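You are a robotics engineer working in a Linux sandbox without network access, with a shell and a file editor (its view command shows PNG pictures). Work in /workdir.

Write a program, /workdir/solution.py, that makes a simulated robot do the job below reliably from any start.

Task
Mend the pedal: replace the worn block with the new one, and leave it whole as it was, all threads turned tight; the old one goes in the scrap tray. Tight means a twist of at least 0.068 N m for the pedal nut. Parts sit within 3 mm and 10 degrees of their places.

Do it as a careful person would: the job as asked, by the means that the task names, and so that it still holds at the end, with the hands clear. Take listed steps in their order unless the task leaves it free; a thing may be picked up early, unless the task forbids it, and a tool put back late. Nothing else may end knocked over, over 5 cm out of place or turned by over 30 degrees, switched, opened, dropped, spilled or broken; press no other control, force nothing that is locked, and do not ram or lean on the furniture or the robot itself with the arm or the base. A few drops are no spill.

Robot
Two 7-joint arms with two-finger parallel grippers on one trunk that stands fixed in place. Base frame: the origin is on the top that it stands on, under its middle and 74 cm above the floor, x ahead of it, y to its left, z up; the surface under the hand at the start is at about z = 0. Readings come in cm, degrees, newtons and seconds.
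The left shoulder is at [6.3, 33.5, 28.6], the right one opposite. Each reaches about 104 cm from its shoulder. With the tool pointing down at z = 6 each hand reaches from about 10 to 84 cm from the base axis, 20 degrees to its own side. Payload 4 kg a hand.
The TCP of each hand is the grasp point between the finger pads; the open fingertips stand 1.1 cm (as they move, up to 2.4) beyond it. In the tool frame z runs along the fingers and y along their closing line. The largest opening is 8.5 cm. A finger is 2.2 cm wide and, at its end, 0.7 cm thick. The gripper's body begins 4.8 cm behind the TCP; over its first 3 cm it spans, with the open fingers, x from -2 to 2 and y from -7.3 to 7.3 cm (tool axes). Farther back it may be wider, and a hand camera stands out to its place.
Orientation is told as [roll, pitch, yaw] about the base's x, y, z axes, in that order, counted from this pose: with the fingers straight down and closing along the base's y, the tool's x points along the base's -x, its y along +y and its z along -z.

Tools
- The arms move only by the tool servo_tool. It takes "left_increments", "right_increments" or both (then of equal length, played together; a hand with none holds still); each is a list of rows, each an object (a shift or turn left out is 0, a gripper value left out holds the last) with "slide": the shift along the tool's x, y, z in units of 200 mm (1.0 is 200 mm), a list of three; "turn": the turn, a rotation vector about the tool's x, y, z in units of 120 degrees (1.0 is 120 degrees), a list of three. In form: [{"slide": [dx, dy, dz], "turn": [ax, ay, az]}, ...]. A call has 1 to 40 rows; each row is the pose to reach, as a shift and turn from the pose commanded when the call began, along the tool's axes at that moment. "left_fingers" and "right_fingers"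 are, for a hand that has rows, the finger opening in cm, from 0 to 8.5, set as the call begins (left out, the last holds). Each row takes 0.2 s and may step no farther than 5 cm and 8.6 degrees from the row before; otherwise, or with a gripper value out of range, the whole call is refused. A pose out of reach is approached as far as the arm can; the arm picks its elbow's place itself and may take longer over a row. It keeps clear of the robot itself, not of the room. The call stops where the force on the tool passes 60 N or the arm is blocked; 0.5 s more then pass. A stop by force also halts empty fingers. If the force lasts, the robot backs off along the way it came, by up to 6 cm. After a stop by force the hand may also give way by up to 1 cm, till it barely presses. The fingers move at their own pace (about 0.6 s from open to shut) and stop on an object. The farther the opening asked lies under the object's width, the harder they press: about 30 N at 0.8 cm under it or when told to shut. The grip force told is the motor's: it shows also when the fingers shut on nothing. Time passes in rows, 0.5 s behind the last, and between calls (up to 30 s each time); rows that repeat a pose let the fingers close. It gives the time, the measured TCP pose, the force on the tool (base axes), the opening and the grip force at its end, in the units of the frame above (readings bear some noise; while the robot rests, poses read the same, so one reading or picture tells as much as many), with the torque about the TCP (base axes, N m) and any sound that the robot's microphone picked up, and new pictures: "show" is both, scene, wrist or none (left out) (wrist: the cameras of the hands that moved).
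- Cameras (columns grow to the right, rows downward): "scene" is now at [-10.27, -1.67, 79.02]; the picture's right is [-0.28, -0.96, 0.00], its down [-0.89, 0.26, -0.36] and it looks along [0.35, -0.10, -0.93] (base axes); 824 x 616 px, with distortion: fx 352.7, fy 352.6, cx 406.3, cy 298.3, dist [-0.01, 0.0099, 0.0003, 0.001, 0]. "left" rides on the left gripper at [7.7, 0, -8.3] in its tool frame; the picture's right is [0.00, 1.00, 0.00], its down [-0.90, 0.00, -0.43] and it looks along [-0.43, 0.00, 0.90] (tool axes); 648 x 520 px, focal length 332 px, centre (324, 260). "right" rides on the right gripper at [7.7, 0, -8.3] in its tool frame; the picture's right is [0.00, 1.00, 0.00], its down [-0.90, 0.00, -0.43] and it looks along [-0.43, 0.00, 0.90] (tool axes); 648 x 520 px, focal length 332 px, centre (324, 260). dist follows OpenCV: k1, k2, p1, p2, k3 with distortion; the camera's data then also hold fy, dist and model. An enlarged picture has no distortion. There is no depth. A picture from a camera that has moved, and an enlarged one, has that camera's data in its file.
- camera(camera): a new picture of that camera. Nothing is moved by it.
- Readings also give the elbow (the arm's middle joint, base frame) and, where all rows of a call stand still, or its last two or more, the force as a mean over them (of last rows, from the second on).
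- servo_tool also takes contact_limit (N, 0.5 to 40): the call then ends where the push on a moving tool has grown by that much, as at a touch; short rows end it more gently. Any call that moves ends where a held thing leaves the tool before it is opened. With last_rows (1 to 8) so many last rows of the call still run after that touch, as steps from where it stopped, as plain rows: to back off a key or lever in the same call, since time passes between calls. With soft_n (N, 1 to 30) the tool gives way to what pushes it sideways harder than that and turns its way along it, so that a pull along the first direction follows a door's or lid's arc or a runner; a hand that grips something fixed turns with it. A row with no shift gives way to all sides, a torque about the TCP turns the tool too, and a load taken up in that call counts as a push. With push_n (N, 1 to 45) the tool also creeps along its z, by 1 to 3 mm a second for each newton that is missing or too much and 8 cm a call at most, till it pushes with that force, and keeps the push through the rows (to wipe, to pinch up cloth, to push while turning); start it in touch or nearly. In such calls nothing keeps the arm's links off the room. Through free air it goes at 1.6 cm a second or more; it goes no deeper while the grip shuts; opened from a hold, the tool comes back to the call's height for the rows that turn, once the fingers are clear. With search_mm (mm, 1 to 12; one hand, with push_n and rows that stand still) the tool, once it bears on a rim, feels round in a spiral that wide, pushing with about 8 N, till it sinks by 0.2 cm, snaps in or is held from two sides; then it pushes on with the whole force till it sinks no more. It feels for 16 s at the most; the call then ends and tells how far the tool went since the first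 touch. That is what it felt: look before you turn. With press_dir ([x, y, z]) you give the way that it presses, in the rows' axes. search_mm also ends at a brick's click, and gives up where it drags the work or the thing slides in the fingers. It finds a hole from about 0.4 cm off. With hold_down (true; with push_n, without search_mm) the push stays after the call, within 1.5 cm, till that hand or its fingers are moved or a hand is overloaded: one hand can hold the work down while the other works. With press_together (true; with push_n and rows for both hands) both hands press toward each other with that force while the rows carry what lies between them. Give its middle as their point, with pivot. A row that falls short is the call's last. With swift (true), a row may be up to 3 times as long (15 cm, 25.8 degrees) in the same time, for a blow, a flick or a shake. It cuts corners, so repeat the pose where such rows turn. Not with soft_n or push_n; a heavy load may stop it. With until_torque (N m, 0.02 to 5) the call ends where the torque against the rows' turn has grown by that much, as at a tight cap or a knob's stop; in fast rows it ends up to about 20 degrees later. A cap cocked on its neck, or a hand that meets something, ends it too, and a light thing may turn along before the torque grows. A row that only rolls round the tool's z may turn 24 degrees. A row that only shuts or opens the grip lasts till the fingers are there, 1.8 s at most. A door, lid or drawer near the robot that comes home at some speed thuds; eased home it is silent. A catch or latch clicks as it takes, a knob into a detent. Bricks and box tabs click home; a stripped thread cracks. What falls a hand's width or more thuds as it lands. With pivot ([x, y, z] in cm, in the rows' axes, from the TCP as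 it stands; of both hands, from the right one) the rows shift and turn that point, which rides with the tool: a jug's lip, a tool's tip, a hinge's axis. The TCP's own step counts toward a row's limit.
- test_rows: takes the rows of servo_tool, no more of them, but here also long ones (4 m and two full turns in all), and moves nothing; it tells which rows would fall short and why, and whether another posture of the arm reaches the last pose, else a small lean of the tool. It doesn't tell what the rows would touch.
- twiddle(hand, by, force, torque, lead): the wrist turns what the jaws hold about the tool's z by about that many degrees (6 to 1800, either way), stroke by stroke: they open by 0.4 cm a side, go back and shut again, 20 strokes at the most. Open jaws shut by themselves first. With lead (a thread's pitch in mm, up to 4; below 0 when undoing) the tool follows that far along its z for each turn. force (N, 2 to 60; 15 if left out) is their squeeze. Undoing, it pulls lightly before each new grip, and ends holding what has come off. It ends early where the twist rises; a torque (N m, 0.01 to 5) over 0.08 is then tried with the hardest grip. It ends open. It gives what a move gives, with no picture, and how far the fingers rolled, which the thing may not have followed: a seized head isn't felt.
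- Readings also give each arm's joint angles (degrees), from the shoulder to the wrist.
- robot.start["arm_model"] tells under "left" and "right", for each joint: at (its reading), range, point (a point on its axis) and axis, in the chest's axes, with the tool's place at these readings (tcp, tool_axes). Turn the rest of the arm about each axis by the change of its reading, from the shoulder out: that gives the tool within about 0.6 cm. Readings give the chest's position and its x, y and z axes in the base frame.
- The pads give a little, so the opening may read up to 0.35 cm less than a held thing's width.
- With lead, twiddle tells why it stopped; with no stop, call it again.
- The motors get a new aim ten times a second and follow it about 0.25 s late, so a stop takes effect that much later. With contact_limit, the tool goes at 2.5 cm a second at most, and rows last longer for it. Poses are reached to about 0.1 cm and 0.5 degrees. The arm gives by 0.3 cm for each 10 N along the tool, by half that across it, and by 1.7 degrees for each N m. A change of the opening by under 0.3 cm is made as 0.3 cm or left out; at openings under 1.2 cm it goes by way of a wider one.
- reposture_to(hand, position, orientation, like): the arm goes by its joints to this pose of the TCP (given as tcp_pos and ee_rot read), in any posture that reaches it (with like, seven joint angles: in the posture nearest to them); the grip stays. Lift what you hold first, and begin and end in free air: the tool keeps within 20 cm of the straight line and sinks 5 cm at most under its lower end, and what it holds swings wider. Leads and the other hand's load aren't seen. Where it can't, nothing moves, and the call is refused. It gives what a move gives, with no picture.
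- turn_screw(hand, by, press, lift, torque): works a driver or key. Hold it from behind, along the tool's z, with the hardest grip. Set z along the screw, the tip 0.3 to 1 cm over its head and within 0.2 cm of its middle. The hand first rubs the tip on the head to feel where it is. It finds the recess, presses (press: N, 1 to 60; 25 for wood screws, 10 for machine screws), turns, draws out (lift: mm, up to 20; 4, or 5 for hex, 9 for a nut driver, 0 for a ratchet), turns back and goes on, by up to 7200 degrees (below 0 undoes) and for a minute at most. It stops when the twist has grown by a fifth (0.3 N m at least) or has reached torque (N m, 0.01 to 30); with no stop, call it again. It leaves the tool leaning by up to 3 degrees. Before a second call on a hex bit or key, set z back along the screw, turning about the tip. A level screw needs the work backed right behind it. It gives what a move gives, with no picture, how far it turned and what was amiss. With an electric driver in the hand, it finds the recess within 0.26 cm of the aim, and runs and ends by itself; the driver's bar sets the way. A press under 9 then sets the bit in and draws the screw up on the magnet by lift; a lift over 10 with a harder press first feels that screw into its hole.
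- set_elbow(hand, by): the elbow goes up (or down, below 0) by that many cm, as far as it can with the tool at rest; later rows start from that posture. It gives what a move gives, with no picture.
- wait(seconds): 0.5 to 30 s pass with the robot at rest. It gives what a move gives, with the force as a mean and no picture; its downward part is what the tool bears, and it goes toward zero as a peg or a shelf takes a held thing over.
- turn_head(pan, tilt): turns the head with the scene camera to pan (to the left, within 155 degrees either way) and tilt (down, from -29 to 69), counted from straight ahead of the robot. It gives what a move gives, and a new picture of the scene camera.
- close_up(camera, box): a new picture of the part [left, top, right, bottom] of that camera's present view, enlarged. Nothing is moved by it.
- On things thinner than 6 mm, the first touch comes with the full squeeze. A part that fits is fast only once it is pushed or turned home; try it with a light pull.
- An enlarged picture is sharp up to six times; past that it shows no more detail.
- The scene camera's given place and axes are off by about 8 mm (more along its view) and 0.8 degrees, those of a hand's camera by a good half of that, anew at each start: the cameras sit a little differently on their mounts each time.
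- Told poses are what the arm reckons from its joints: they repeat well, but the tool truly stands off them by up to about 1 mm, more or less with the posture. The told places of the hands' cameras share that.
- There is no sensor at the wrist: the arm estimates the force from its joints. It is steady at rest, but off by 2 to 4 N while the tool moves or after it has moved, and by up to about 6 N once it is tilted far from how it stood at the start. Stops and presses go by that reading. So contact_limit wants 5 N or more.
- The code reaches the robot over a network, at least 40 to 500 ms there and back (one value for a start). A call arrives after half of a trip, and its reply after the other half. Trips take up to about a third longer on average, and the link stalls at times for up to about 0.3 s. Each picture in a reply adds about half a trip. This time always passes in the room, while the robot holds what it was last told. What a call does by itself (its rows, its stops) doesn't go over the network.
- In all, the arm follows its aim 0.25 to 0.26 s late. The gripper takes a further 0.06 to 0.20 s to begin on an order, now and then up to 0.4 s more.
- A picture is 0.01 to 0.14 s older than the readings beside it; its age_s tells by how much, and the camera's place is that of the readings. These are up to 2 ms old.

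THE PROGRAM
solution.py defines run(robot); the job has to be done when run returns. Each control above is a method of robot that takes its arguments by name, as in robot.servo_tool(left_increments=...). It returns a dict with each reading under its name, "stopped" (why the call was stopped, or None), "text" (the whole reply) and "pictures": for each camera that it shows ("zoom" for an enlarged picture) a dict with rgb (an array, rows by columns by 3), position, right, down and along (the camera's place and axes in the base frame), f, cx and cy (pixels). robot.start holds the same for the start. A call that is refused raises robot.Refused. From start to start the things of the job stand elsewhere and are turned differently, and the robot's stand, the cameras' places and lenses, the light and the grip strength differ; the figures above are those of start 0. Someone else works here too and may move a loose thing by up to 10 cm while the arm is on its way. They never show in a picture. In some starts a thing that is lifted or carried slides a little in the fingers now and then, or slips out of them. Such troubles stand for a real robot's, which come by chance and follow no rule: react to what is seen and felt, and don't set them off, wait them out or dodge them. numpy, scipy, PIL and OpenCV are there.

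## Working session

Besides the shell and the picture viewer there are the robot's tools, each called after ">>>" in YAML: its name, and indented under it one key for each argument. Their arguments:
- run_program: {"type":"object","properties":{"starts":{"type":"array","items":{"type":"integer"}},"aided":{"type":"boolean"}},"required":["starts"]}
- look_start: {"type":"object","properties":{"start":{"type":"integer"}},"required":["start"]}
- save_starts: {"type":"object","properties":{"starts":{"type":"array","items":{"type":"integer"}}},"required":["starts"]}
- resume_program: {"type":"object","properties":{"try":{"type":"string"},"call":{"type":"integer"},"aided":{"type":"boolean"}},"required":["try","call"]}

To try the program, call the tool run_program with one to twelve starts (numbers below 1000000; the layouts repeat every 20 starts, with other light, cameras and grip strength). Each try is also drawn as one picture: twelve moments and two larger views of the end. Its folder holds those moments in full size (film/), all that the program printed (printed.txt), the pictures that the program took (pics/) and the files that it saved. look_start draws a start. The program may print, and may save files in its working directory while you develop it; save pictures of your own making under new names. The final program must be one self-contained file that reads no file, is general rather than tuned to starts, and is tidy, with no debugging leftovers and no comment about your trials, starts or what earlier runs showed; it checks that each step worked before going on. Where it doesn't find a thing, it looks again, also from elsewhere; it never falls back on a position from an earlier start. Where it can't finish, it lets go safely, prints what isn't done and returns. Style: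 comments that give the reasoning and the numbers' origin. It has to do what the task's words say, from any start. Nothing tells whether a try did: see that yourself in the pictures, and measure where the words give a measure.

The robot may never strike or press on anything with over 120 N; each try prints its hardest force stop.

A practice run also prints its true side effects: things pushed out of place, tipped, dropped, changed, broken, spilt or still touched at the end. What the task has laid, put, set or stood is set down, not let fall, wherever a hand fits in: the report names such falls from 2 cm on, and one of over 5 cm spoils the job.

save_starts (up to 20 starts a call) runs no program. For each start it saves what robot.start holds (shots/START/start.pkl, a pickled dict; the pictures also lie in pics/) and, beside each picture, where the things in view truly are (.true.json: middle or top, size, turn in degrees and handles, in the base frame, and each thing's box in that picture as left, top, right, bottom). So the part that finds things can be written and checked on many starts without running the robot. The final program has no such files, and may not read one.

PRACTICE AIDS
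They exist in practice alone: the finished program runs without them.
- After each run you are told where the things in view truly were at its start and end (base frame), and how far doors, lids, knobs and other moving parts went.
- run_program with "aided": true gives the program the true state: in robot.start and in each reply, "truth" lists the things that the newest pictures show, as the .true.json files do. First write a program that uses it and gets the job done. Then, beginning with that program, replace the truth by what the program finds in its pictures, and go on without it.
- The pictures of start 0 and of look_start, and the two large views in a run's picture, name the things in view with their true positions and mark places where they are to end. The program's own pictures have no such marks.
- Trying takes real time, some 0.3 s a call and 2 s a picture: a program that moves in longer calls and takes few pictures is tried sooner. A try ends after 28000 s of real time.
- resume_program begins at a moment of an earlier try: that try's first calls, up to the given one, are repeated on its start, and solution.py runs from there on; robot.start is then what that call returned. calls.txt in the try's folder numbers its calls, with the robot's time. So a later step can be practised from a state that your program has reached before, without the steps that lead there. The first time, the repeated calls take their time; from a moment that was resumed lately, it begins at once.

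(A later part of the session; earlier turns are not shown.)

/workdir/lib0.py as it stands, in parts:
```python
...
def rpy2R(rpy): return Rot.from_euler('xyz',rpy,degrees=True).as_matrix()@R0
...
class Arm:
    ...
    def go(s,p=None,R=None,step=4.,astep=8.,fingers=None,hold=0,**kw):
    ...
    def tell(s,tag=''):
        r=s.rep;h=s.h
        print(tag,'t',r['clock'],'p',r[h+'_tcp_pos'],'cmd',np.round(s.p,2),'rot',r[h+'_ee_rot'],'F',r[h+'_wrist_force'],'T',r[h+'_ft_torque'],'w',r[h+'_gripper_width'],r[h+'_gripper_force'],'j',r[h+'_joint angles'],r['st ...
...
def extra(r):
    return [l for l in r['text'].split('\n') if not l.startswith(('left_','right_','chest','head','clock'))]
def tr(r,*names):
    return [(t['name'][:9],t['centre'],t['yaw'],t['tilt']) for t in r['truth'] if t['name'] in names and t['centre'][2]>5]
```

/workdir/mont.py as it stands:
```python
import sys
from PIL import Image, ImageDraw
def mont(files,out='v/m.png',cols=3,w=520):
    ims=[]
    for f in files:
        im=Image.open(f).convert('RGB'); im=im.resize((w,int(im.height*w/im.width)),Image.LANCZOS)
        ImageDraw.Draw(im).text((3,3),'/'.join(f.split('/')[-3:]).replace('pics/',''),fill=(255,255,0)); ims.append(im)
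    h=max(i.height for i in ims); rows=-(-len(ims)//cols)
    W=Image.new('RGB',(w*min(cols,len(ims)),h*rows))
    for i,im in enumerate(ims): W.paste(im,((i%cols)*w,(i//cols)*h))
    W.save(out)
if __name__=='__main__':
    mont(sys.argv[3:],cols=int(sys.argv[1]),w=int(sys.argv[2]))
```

```bash
cd /workdir; cat lib0.py > solution.py; cat >> solution.py <<'EOF'
def run(robot):
    A=Arm(robot,'right');L=Arm(robot,'left')
    A.go([23.56,8.05,17.3],rpy2R([0,0,-90]))
    r=A.go([23.56,8.05,16.0],step=0.1,contact_limit=5);A.tell();print(extra(r))
    for k in range(6):
        r=A.go(A.p-[0,0,0.15],hold=1);print(np.round(A.p,2),r['right_tcp_pos'],r['right_wrist_force'],tr(r,'pedal cap'),extra(r)[1:])
    A.go(fingers=4,hold=2);A.go([23.5,8,22]);
    A.go([30,0,32],rpy2R([0,0,-90]))
    # left camera looks at the right hand
    L.go([32,38,36],rpy2R([-60,0,0])@Rot.from_euler('z',0,degrees=True).as_matrix());L.tell()
    R=np.column_stack([[0,0,1],[1,0,0],[0,1,0]]).astype(float)
    z=np.array([0,-np.cos(np.radians(25.4)),np.sin(np.radians(25.4))]);x=np.array([0,np.sin(np.radians(25.4)),np.cos(np.radians(25.4))])
    L.go([34,38,36],rpy2R([0,0,0]))
    L.go([34,38,36],rpy2R([0,0,-90]));L.tell()
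    L.go([30,32,42],rpy2R([-64.6,0,0])@np.diag([-1,1,-1]).T@rpy2R([0,0,-90]));L.tell()
    for w in (8.5,4.2,1.8):
        A.go(fingers=w,hold=3);robot.camera(camera='left');robot.close_up(camera='left',box=[174,130,474,370])
    A.go(None,rpy2R([0,0,0]));robot.camera(camera='left');robot.close_up(camera='left',box=[174,130,474,370])
    for pan,tilt in ((70,30),(130,30),(-70,30)):
        robot.turn_head(pan=pan,tilt=tilt)
EOF
```

```text
(no output)
```

>>> resume_program:
  try: "runs/004_start0"
  call: 18
  aided: true

```text
start 0: the program ran to its end; ended at 74 s after 30 calls; force stops 0; side effects: none; picture: runs/016_start0/film.png
truly, at the start (base frame, cm): rubber block middle [23.5, 11.3, 9.4], turned -90.0 degrees; new block middle [31.2, 9.4, 4.7], turned -78.0 degrees; end plate middle [23.5, 8.0, 13.3], turned -90.0 degrees; pedal nut middle [23.5, 11.3, 14.0], turned -90.0 degrees; pedal nut middle [23.5, 4.7, 14.0], turned -90.0 degrees; pedal cap middle [23.5, 8.0, 14.2], turned -90.0 degrees; worn block middle [23.5, 4.7, 9.4], turned -90.0 degrees; ped scrap top [23.0, -8.5, 1.3], turned -90.0 degrees; pedal leaflet middle [51.1, 2.3, 13.3], turned -91.0 degrees; scrap tray middle [23.0, -8.5, 2.3], turned -90.0 degrees; pedal body middle [23.5, 8.0, 7.5], turned -90.0 degrees
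truly, at the end (base frame, cm): new block middle [31.2, 9.4, 4.7], turned -78.0 degrees; end plate middle [23.5, 8.0, 13.3], turned -90.0 degrees; pedal nut middle [23.5, 11.3, 14.0], turned -90.0 degrees; pedal nut middle [23.5, 4.7, 14.0], turned -90.0 degrees; pedal cap middle [23.5, 8.0, 14.2], turned -91.0 degrees; worn block middle [23.5, 4.7, 9.4], turned -90.0 degrees; ped scrap top [23.0, -8.5, 1.3], turned -90.0 degrees; pedal body middle [23.5, 8.0, 7.5], turned -90.0 degrees; pedal leaflet middle [51.1, 2.3, 13.3], turned -91.0 degrees; scrap tray middle [23.0, -8.5, 2.3], turned -90.0 degrees; pedal board middle [23.0, 8.0, 0.8], turned -90.0 degrees
 t 32.4 p [23.49, 8.01, 16.34] cmd [23.49  8.01 16.34] rot [-0.1, 0.0, -90.4] F [-0.8, -1.6, 2.1] T [0.13, 0.0, 0.18] w 2.6 23.4 j [60.4, 27.8, -9.0, 98.8, 5.0, 53.8, 18.3] stopped in row 14 (right hand): the force on the tool changed by as much as was asked; the commanded pose now lies on the row's line, as far along as the tool got
["right joints allow a turn about the tool's z of: [240.0, -210.0]", "stopped in row 14 (right hand): the force on the tool changed by as much as was asked; the commanded pose now lies on the row's line, as far along as the tool got"]
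[23.49  8.01 16.19] [23.5, 8.02, 16.33] [-1.2, -3.0, 4.1] [('pedal cap', [23.5, 8.1, 14.3], -91.0, 0)] []
[23.49  8.01 16.04] [23.5, 8.03, 16.32] [-1.7, -4.3, 8.3] [('pedal cap', [23.5, 8.1, 14.3], -91.0, 0)] []
[23.49  8.01 15.89] [23.51, 8.04, 16.31] [-1.8, -4.8, 10.1] [('pedal cap', [23.5, 8.1, 14.3], -91.0, 0)] []
[23.49  8.01 15.74] [23.51, 8.0, 16.22] [-1.8, -4.7, 12.0] [('pedal cap', [23.5, 8.0, 14.2], -91.0, 0)] ['heard: snap']
[23.49  8.01 15.59] [23.51, 8.01, 16.22] [-2.1, -6.0, 14.2] [('pedal cap', [23.5, 8.0, 14.2], -91.0, 0)] []
[23.49  8.01 15.44] [23.51, 8.03, 16.19] [-2.5, -6.9, 17.7] [('pedal cap', [23.5, 8.0, 14.2], -91.0, 0)] []
 t 46.2 p [31.95, 38.01, 36.05] cmd [32. 38. 36.] rot [-60.0, -0.2, 0.2] F [1.9, 0.3, -3.1] T [-0.48, 0.24, -0.33] w 8.52 0.1 j [-20.2, 23.1, 42.7, 103.3, -38.1, 117.3, -110.2] None
 t 51.8 p [33.99, 38.01, 35.98] cmd [34. 38. 36.] rot [-0.2, 0.0, -90.4] F [0.5, -1.3, -1.1] T [0.23, 0.22, -0.13] w 8.52 0.0 j [19.6, -5.0, 27.2, 101.0, 2.3, 83.6, -82.4] None
 t 54.5 p [29.99, 32.0, 41.96] cmd [30. 32. 42.] rot [0.6, -64.6, -90.5] F [0.4, -1.5, -1.6] T [0.02, 0.15, -0.05] w 8.52 0.1 j [-27.2, 11.5, 25.8, 107.2, -41.4, 117.3, -34.7] None
```

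```bash
cd /workdir; python3 mont.py 3 530 $(ls runs/016_start0/pics/*zoom.png | tail -4) $(ls runs/016_start0/pics/*left.png | tail -1) $(ls runs/016_start0/pics/*scene.png | tail -3)
```

```text
(no output)
```

View /workdir/v/m.png

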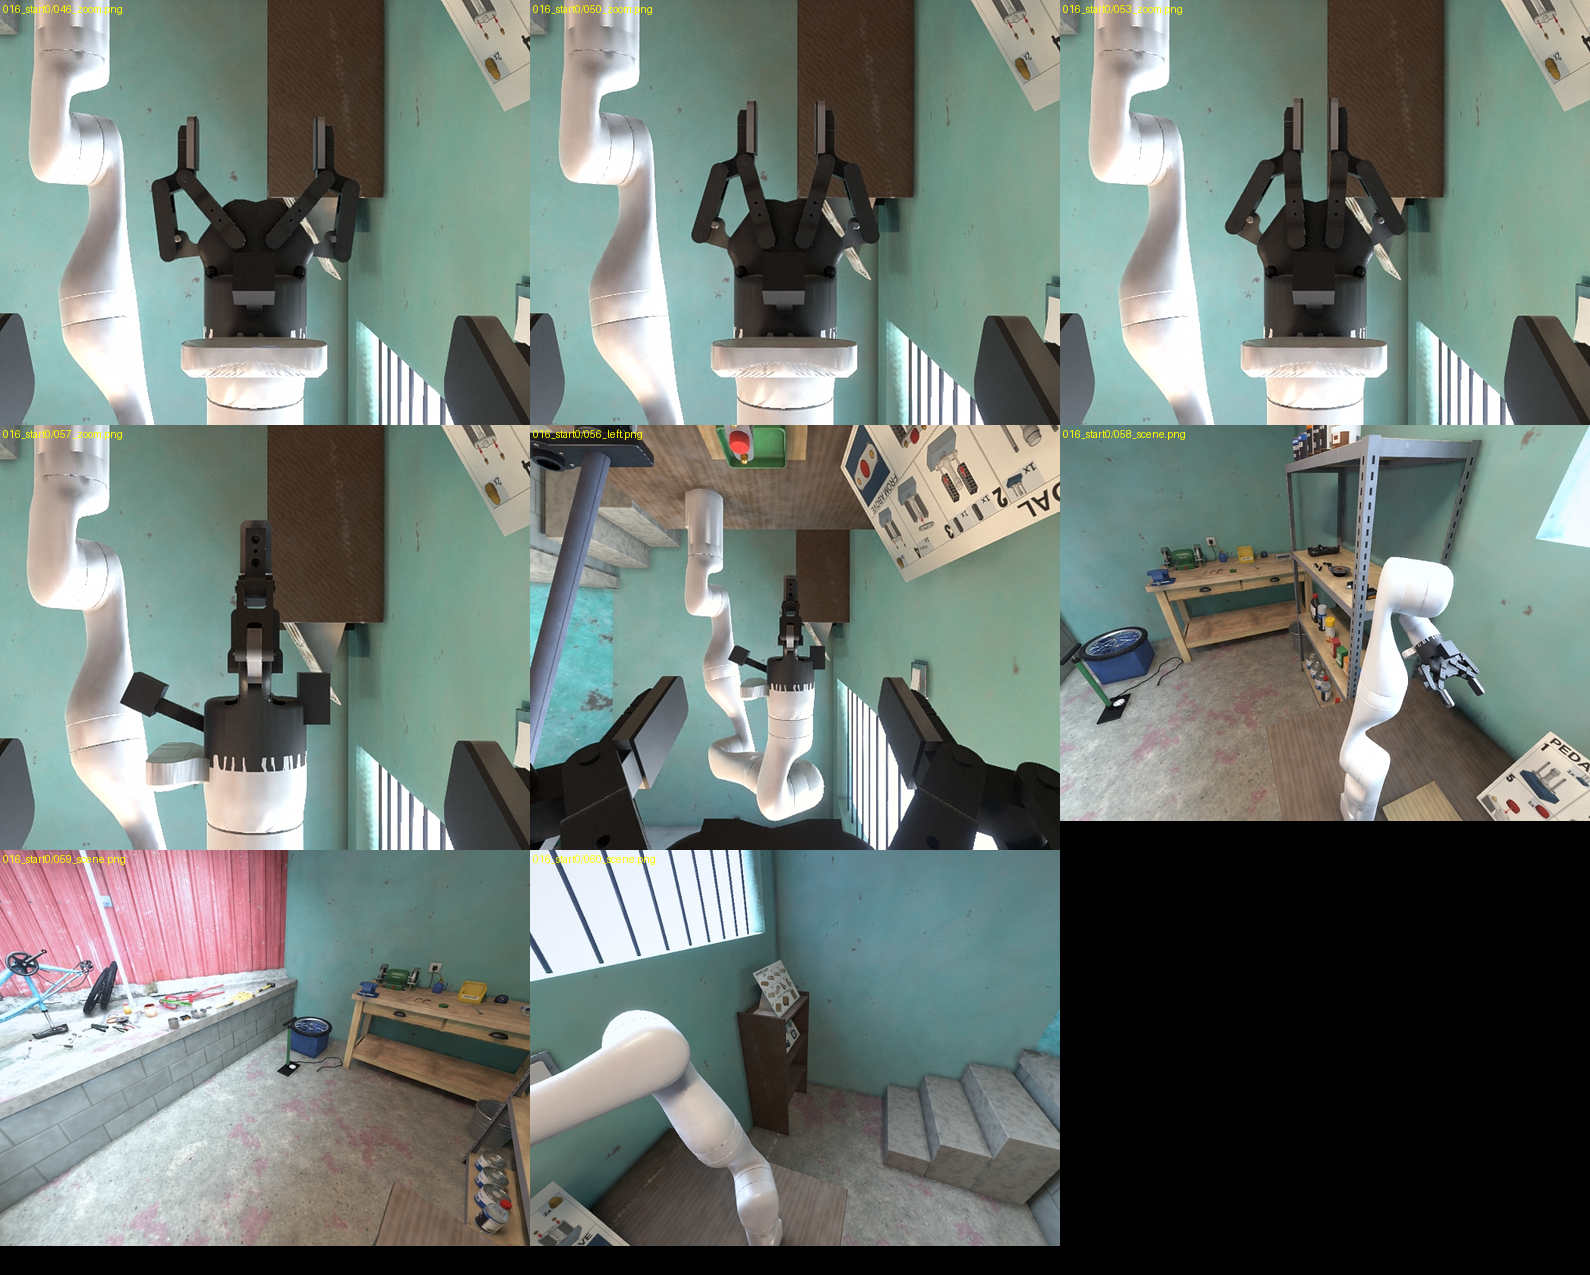

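```bash
cd /workdir && cat > grid.py <<'EOF'
import json,numpy as np,cv2,sys
from lib0 import *
out=[]
for name,yaw,ax in (('046',-90,1),('050',-90,1),('053',-90,1),('057',0,0)):
    f=f'runs/016_start0/pics/{name}_zoom'
    c=json.load(open(f+'.json'));im=cv2.imread(f+'.png')
    R=rpy2R([0,0,yaw]);p=np.array([30,0,32.])
    a,b=np.meshgrid(np.arange(-11,11,0.04),np.arange(-16,4,0.04))
    P=p+a[...,None]*R[:,ax]+b[...,None]*R[:,2]
    d=P-c['position'];z=d@c['along']
    u=c['cx']+c['f']*(d@c['right'])/z;v=c['cy']+c['f']*(d@c['down'])/z
    o=cv2.remap(im,u.astype('f'),v.astype('f'),1)
    for k in range(-11,11):
        cv2.line(o,(int((k+11)*25),0),(int((k+11)*25),500),(0,255,255) if k%5==0 else (90,140,140),1)
    for k in range(-16,4):
        cv2.line(o,(0,int((k+16)*25)),(550,int((k+16)*25)),(0,255,255) if k%5==0 else (90,140,140),1)
    out.append(o)
cv2.imwrite('v/m.png',np.vstack([np.hstack(out[:2]),np.hstack(out[2:])]))
EOF
python3 grid.py
```

```text
(no output)
```

View /workdir/v/m.png

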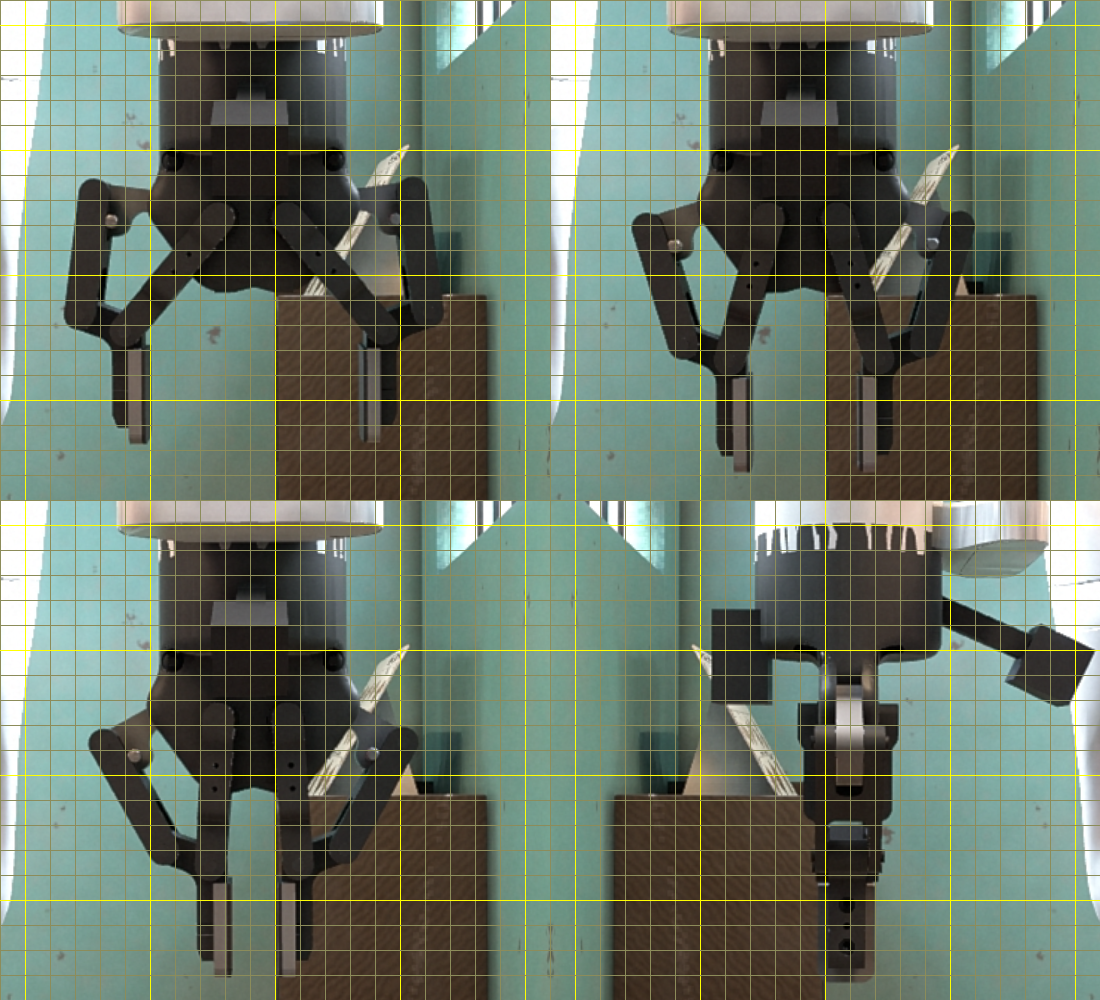

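```bash
cd /workdir && ls && cat lib0.py && cat mont.py && ls runs && ls shots/0 shots/0/pics && cat shots/0/pics/000_scene.true.json | head -80
```

```text
grid.py
lib0.py
mont.py
pics
runs
shots
solution.py
start0
v
import numpy as np, cv2
from scipy.spatial.transform import Rotation as Rot
R0=np.diag([-1.,1.,-1.])
def rpy2R(rpy): return Rot.from_euler('xyz',rpy,degrees=True).as_matrix()@R0
def R2rpy(R): return Rot.from_matrix(R@R0.T).as_euler('xyz',degrees=True)
class Arm:
    def __init__(s,robot,hand):
        s.r=robot;s.h=hand;s.sync(robot.start)
    def sync(s,rep):
        s.rep=rep
        s.p=np.array(rep[s.h+'_tcp_pos'],float);s.R=rpy2R(rep[s.h+'_ee_rot'])
    def meas(s):
        return np.array(s.rep[s.h+'_tcp_pos'],float),rpy2R(s.rep[s.h+'_ee_rot'])
    def go(s,p=None,R=None,step=4.,astep=8.,fingers=None,hold=0,**kw):
        p=s.p if p is None else np.array(p,float); R=s.R if R is None else R
        rv=Rot.from_matrix(s.R.T@R).as_rotvec(degrees=True); d=s.R.T@(p-s.p)
        n=int(max(1,np.ceil(np.linalg.norm(d)/step),np.ceil(np.linalg.norm(rv)/astep)))
        rows=[{'slide':list(d*(i+1)/n/20),'turn':list(rv*(i+1)/n/120)} for i in range(n)]
        rows+=[rows[-1]]*hold
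        a={s.h+'_increments':rows}
        if fingers is not None: a[s.h+'_fingers']=fingers
        rep=s.r.servo_tool(**a,**kw)
        s.rep=rep
        if rep['stopped']: s.sync(rep)
        else:
            s.p,s.R=p,R
            if np.linalg.norm(s.meas()[0]-p)>0.8:
                print('SHORT',p,s.meas()[0],extra(rep)); s.sync(rep)
        return rep
    def fine(s,p,R=None,n=2):
        p=np.array(p,float);R=s.R if R is None else R
        s.go(p,R,hold=1)
        for i in range(n):
            m,Rm=s.meas();e=p-m
            if np.linalg.norm(e)<0.025:break
            s.go(s.p+e,R@Rm.T@s.R,hold=1)
    def roll(s,deg,dz=0,step=24,**kw):
        n=int(np.ceil(abs(deg)/step))
        rows=[{'slide':[0,0,dz*(i+1)/n/20],'turn':[0,0,deg*(i+1)/n/120]} for i in range(n)]
        t=s.rep['clock']
        rep=s.r.servo_tool(**{s.h+'_increments':rows},**kw);s.rep=rep
        if rep['stopped'] or 'push_n' in kw: s.sync(rep)
        else:
            s.p=s.p+s.R[:,2]*dz; s.R=s.R@Rot.from_euler('z',deg,degrees=True).as_matrix()
        return rep
    def test(s,p,R):
        rv=Rot.from_matrix(s.R.T@R).as_rotvec(degrees=True); d=s.R.T@(np.array(p)-s.p)
        return s.r.test_rows(**{s.h+'_increments':[{'slide':list(d/20),'turn':list(rv/120)}]})
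    def tell(s,tag=''):
        r=s.rep;h=s.h
        print(tag,'t',r['clock'],'p',r[h+'_tcp_pos'],'cmd',np.round(s.p,2),'rot',r[h+'_ee_rot'],'F',r[h+'_wrist_force'],'T',r[h+'_ft_torque'],'w',r[h+'_gripper_width'],r[h+'_gripper_force'],'j',r[h+'_joint angles'],r['stopped'])
def zoomat(robot,A,P,k=4):
    pic=robot.camera(camera=A.h)['pictures'][A.h]
    d=np.array(P)-pic['position']
    u=pic['cx']+pic['f']*d@pic['right']/(d@pic['along']); v=pic['cy']+pic['f']*d@pic['down']/(d@pic['along'])
    w,h=324/k,260/k
    u=np.clip(u,w,648-w);v=np.clip(v,h,520-h)
    return robot.close_up(camera=A.h,box=[int(u-w),int(v-h),int(u+w),int(v+h)])
def extra(r):
    return [l for l in r['text'].split('\n') if not l.startswith(('left_','right_','chest','head','clock'))]
def tr(r,*names):
    return [(t['name'][:9],t['centre'],t['yaw'],t['tilt']) for t in r['truth'] if t['name'] in names and t['centre'][2]>5]
import sys
from PIL import Image, ImageDraw
def mont(files,out='v/m.png',cols=3,w=520):
    ims=[]
    for f in files:
        im=Image.open(f).convert('RGB'); im=im.resize((w,int(im.height*w/im.width)),Image.LANCZOS)
        ImageDraw.Draw(im).text((3,3),'/'.join(f.split('/')[-3:]).replace('pics/',''),fill=(255,255,0)); ims.append(im)
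    h=max(i.height for i in ims); rows=-(-len(ims)//cols)
    W=Image.new('RGB',(w*min(cols,len(ims)),h*rows))
    for i,im in enumerate(ims): W.paste(im,((i%cols)*w,(i//cols)*h))
    W.save(out)
if __name__=='__main__':
    mont(sys.argv[3:],cols=int(sys.argv[1]),w=int(sys.argv[2]))
002_start1
003_start0
004_start0
005_start0
006_start0
007_start0
008_start0
009_start0
010_start0
011_start0
012_start0
013_start0
014_start0
015_start0
016_start0
shots/0:
pics
start.pkl

shots/0/pics:
000_left.json
000_left.png
000_left.true.json
000_right.json
000_right.png
000_right.true.json
000_scene.json
000_scene.png
000_scene.true.json
{"time_s": 0.0, "things": [{"name": "rubber block", "centre": [23.5, 11.3, 9.4], "size": [2.4, 2.4, 7.6], "yaw": -90.0, "tilt": 0, "foot_top_z": [5.6, 13.2], "box": [294, 282, 317, 304]}, {"name": "new block", "centre": [31.2, 9.4, 4.7], "size": [2.4, 2.4, 7.6], "yaw": -78.0, "tilt": 0, "foot_top_z": [0.9, 8.5], "box": [302, 255, 321, 274]}, {"name": "end plate", "centre": [23.5, 8.0, 13.3], "size": [9.2, 3.4, 0.3], "yaw": -90.0, "tilt": 0, "foot_top_z": [13.2, 13.5], "box": [294, 270, 338, 291]}, {"name": "pedal nut", "centre": [23.5, 11.3, 14.0], "size": [1.0, 1.2, 1.1], "yaw": -90.0, "tilt": 0, "foot_top_z": [13.5, 14.6], "box": [297, 281, 303, 287]}, {"name": "pedal nut", "centre": [23.5, 4.7, 14.0], "size": [1.0, 1.2, 1.1], "yaw": -90.0, "tilt": 0, "foot_top_z": [13.5, 14.6], "box": [329, 272, 334, 278]}, {"name": "pedal cap", "centre": [23.5, 8.0, 14.2], "size": [2.6, 2.6, 1.4], "yaw": -90.0, "tilt": 0, "foot_top_z": [13.5, 14.9], "box": [308, 272, 322, 286]}, {"name": "worn block", "centre": [23.5, 4.7, 9.4], "size": [2.4, 2.4, 7.6], "yaw": -90.0, "tilt": 0, "foot_top_z": [5.6, 13.2], "box": [329, 270, 345, 296]}, {"name": "ped scrap", "top":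 [23.0, -8.5, 1.3], "size": [10.4, 11.4], "yaw": -90.0}, {"name": "pedal leaflet", "centre": [51.1, 2.3, 13.3], "size": [42.0, 19.3, 26.5], "yaw": -91.0, "tilt": 0, "foot_top_z": [0.0, 26.5], "box": [190, 84, 413, 254]}, {"name": "scrap tray", "centre": [23.0, -8.5, 2.3], "size": [11.0, 12.0, 2.8], "yaw": -90.0, "tilt": 0, "foot_top_z": [0.9, 3.7], "box": [368, 253, 425, 311]}, {"name": "pedal body", "centre": [23.5, 8.0, 7.5], "size": [10.0, 8.0, 13.2], "yaw": -90.0, "tilt": 0, "foot_top_z": [0.9, 14.2], "box": [305, 277, 353, 322]}]}
```

View /workdir/start0/pics/000_scene.png

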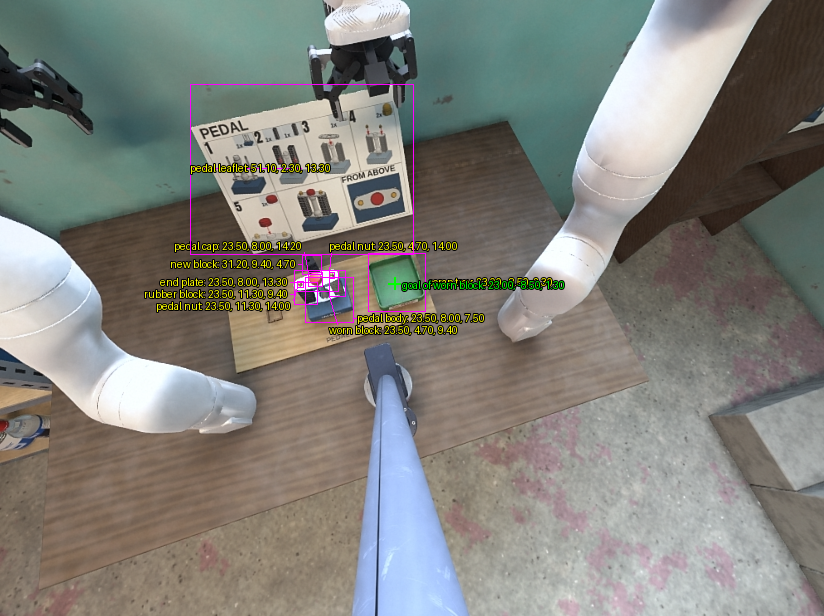

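```bash
cd /workdir && for d in runs/*; do echo $d $(ls $d/pics 2>/dev/null | grep png | tr '\n' ' '); done; python3 - <<'E'
import json
for s in range(20):
    t=json.load(open(f'shots/{s}/pics/000_scene.true.json'))['things']
    d={x['name']:x for x in t}
    g=lambda n:(d[n]['centre'],d[n]['yaw']) if n in d else None
    print(s,'body',g('pedal body'),'new',g('new block'),'tray',g('scrap tray'),'leaf',g('pedal leaflet'),'worn',g('worn block'))
E
```

```text
runs/002_start1 000_left.png 000_right.png 000_scene.png
runs/003_start0 000_left.png 000_right.png 000_scene.png 001_zoom.png 002_zoom.png 003_right.png 004_right.png 005_zoom.png 006_right.png 006_scene.png 007_right.png 007_scene.png 008_right.png 009_right.png 009_scene.png
runs/004_start0 000_left.png 000_right.png 000_scene.png 004_right.png 009_right.png 010_right.png 011_zoom.png 013_right.png 024_right.png 025_zoom.png
runs/005_start0 026_zoom.png 033_right.png 036_right.png 037_zoom.png 039_right.png 040_zoom.png 043_right.png 044_zoom.png 047_right.png 048_zoom.png 051_right.png 052_zoom.png
runs/006_start0 055_right.png 056_zoom.png 058_right.png 059_zoom.png
runs/007_start0 067_right.png 068_zoom.png 069_right.png 079_right.png 080_zoom.png 086_right.png 088_right.png 089_zoom.png
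runs/008_start0 095_right.png 096_zoom.png 102_right.png 103_zoom.png 107_right.png 108_right.png 110_right.png 111_zoom.png 113_right.png 119_right.png 120_zoom.png 125_right.png 128_right.png 129_zoom.png 131_right.png 132_zoom.png 134_right.png 135_zoom.png
runs/009_start0 139_right.png 140_zoom.png 141_scene.png 142_zoom.png 148_right.png 149_zoom.png 154_right.png 155_zoom.png 160_right.png 161_zoom.png 168_right.png 175_right.png 176_zoom.png 178_right.png 179_zoom.png
runs/010_start0 220_right.png 227_right.png 228_zoom.png 230_right.png 231_zoom.png
runs/011_start0 241_right.png 242_zoom.png 249_right.png 250_zoom.png 252_right.png 253_zoom.png 255_right.png 256_zoom.png 272_right.png 273_zoom.png
runs/012_start0 278_right.png 279_zoom.png 281_right.png 282_zoom.png 284_right.png 285_zoom.png 304_right.png 305_zoom.png
runs/013_start0 378_right.png 379_zoom.png
runs/014_start0 039_right.png
runs/015_start0
runs/016_start0 045_left.png 046_zoom.png 049_left.png 050_zoom.png 052_left.png 053_zoom.png 056_left.png 057_zoom.png 058_scene.png 059_scene.png 060_scene.png
0 body ([23.5, 8.0, 7.5], -90.0) new ([31.2, 9.4, 4.7], -78.0) tray ([23.0, -8.5, 2.3], -90.0) leaf ([51.1, 2.3, 13.3], -91.0) worn ([23.5, 4.7, 9.4], -90.0)
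1 body ([23.5, 13.0, 7.5], -90.0) new ([23.5, 21.4, 4.7], 31.0) tray ([23.0, -3.5, 2.3], -90.0) leaf ([48.8, 11.6, 13.3], -98.0) worn ([23.5, 9.7, 9.4], -90.0)
2 body ([28.5, 3.0, 7.5], -90.0) new ([35.2, 3.7, 4.7], 100.0) tray ([28.0, -13.5, 2.3], -90.0) leaf ([53.2, 8.8, 13.3], -100.0) worn ([28.5, -0.3, 9.4], -90.0)
3 body ([23.5, 8.0, 7.5], -90.0) new ([21.2, 27.8, 4.7], -34.0) tray ([23.0, -8.5, 2.3], -90.0) leaf ([48.8, 5.2, 13.3], -91.0) worn ([23.5, 4.7, 9.4], -90.0)
4 body ([23.5, 8.0, 7.5], -90.0) new ([22.9, 30.8, 4.7], 140.0) tray ([23.0, -8.5, 2.3], -90.0) leaf ([45.6, 16.1, 13.3], -92.0) worn ([23.5, 4.7, 9.4], -90.0)
5 body ([28.5, 8.0, 7.5], -90.0) new ([34.3, 16.7, 4.7], 158.0) tray ([28.0, -8.5, 2.3], -90.0) leaf ([53.2, 6.1, 13.3], -87.0) worn ([28.5, 4.7, 9.4], -90.0)
6 body ([18.5, -2.0, 7.5], -90.0) new ([23.3, 18.4, 4.7], -88.0) tray ([18.0, -18.5, 2.3], -90.0) leaf ([39.9, 5.6, 13.3], -91.0) worn ([18.5, -5.3, 9.4], -90.0)
7 body ([23.5, 18.0, 7.5], -90.0) new ([24.5, 9.9, 4.7], -1.0) tray ([23.0, 1.5, 2.3], -90.0) leaf ([47.0, 8.5, 13.3], -92.0) worn ([23.5, 14.7, 9.4], -90.0)
8 body ([33.5, 3.0, 7.5], -90.0) new ([38.7, 19.0, 4.7], 76.0) tray ([33.0, -13.5, 2.3], -90.0) leaf ([56.0, 8.9, 13.3], -94.0) worn ([33.5, -0.3, 9.4], -90.0)
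9 body ([28.5, 8.0, 7.5], -90.0) new ([34.4, 27.3, 4.7], -92.0) tray ([28.0, -8.5, 2.3], -90.0) leaf ([54.4, 5.4, 13.3], -100.0) worn ([28.5, 4.7, 9.4], -90.0)
10 body ([23.5, 8.0, 7.5], -90.0) new ([29.2, 19.1, 4.7], -31.0) tray ([23.0, -8.5, 2.3], -90.0) leaf ([47.5, 1.2, 13.3], -88.0) worn ([23.5, 4.7, 9.4], -90.0)
11 body ([23.5, 8.0, 7.5], -90.0) new ([31.2, 17.9, 4.7], 37.0) tray ([23.0, -8.5, 2.3], -90.0) leaf ([51.1, 3.3, 13.3], -86.0) worn ([23.5, 4.7, 9.4], -90.0)
12 body ([28.5, 13.0, 7.5], -90.0) new ([27.1, 20.8, 4.7], -97.0) tray ([28.0, -3.5, 2.3], -90.0) leaf ([55.0, 5.1, 13.3], -81.0) worn ([28.5, 9.7, 9.4], -90.0)
13 body ([28.5, 8.0, 7.5], -90.0) new ([36.4, 25.0, 4.7], -55.0) tray ([28.0, -8.5, 2.3], -90.0) leaf ([51.1, 2.9, 13.3], -92.0) worn ([28.5, 4.7, 9.4], -90.0)
14 body ([23.5, 13.0, 7.5], -90.0) new ([24.5, 31.4, 4.7], 66.0) tray ([23.0, -3.5, 2.3], -90.0) leaf ([50.4, 8.5, 13.3], -98.0) worn ([23.5, 9.7, 9.4], -90.0)
15 body ([28.5, 3.0, 7.5], -90.0) new ([34.6, 21.9, 4.7], 76.0) tray ([28.0, -13.5, 2.3], -90.0) leaf ([51.8, 8.1, 13.3], -89.0) worn ([28.5, -0.3, 9.4], -90.0)
16 body ([23.5, -2.0, 7.5], -90.0) new ([30.7, -4.2, 4.7], 109.0) tray ([23.0, -18.5, 2.3], -90.0) leaf ([48.2, -5.8, 13.3], -90.0) worn ([23.5, -5.3, 9.4], -90.0)
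17 body ([28.5, 3.0, 7.5], -90.0) new ([31.7, 19.4, 4.7], 78.0) tray ([25.9, -10.0, 2.3], -89.0) leaf ([55.6, -6.3, 13.3], -90.0) worn ([28.5, -0.3, 9.4], -90.0)
18 body ([23.5, 13.0, 7.5], -90.0) new ([29.0, 33.6, 4.7], -61.0) tray ([23.0, -3.5, 2.3], -90.0) leaf ([48.0, 8.4, 13.3], -96.0) worn ([23.5, 9.7, 9.4], -90.0)
19 body ([28.5, 8.0, 7.5], -90.0) new ([29.9, 16.7, 4.7], -134.0) tray ([28.0, -8.5, 2.3], -90.0) leaf ([49.4, 9.8, 13.3], -89.0) worn ([28.5, 4.7, 9.4], -90.0)
```

```bash
cd /workdir && python3 mont.py 4 400 shots/{0,1,2,3,4,5,6,7,8,9,10,11}/pics/000_scene.png
```

```text
(no output)
```

View /workdir/v/m.png

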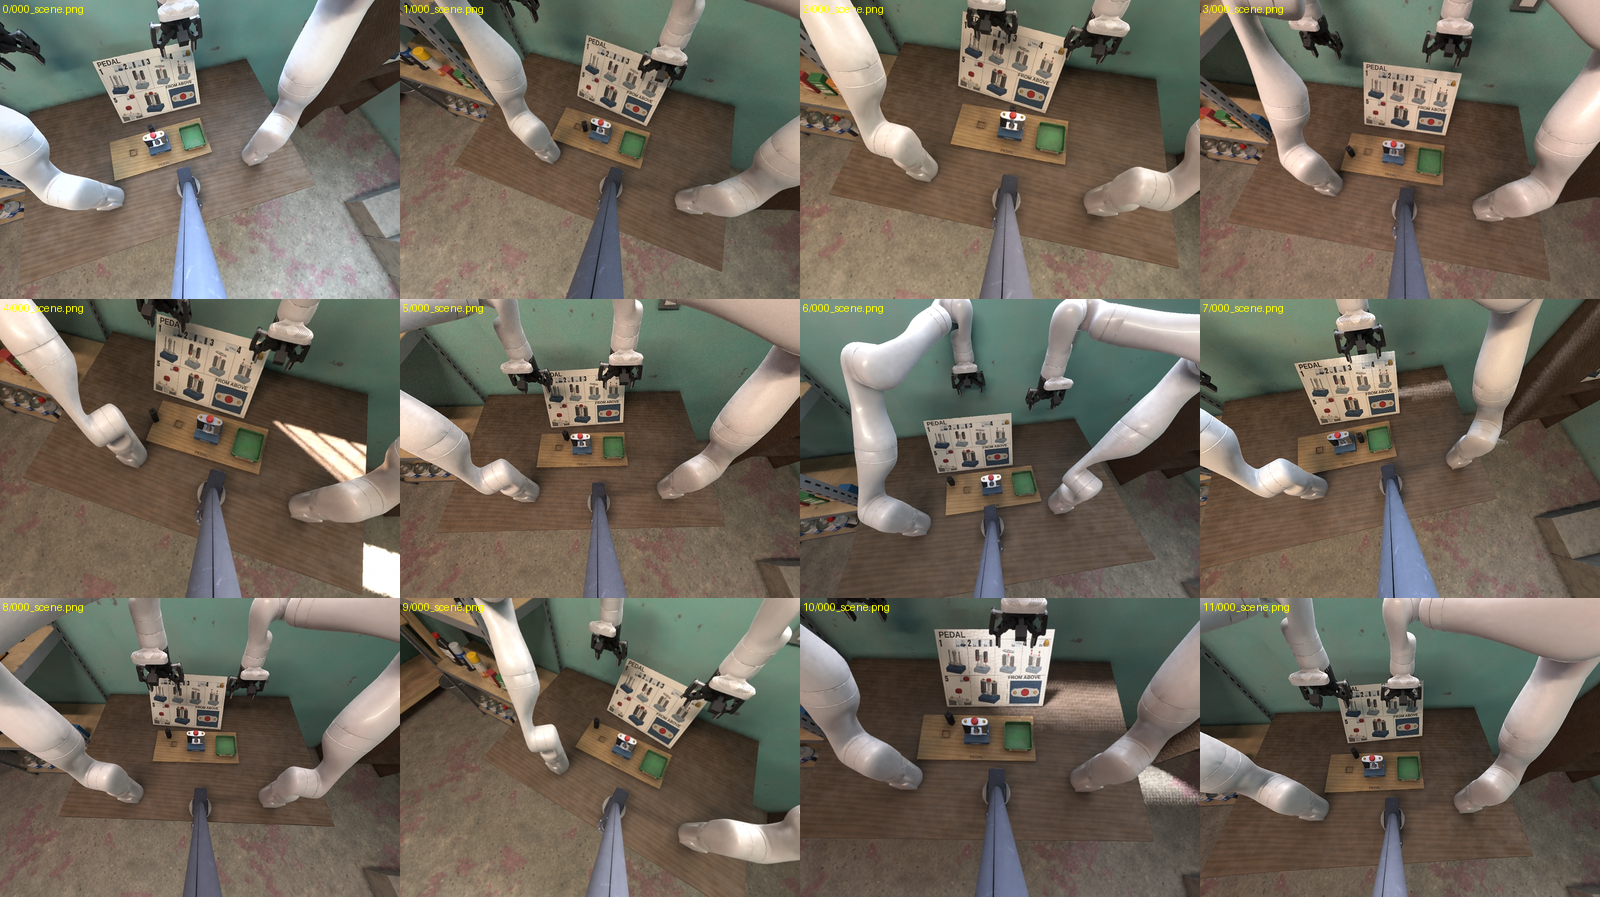

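```bash
cd /workdir && python3 mont.py 3 560 runs/003_start0/pics/00{1_zoom,2_zoom,3_right,4_right,5_zoom,6_right,7_right,8_right,9_right}.png; cp v/m.png v/m1.png; python3 mont.py 3 560 runs/004_start0/pics/0{04_right,09_right,10_right,11_zoom,13_right,24_right,25_zoom}.png runs/005_start0/pics/0{33_right,37_zoom}.png; cp v/m.png v/m2.png; python3 mont.py 3 560 runs/008_start0/pics/*zoom.png runs/009_start0/pics/1{49,55}*zoom.png; cp v/m.png v/m3.png
```

```text
(no output)
```

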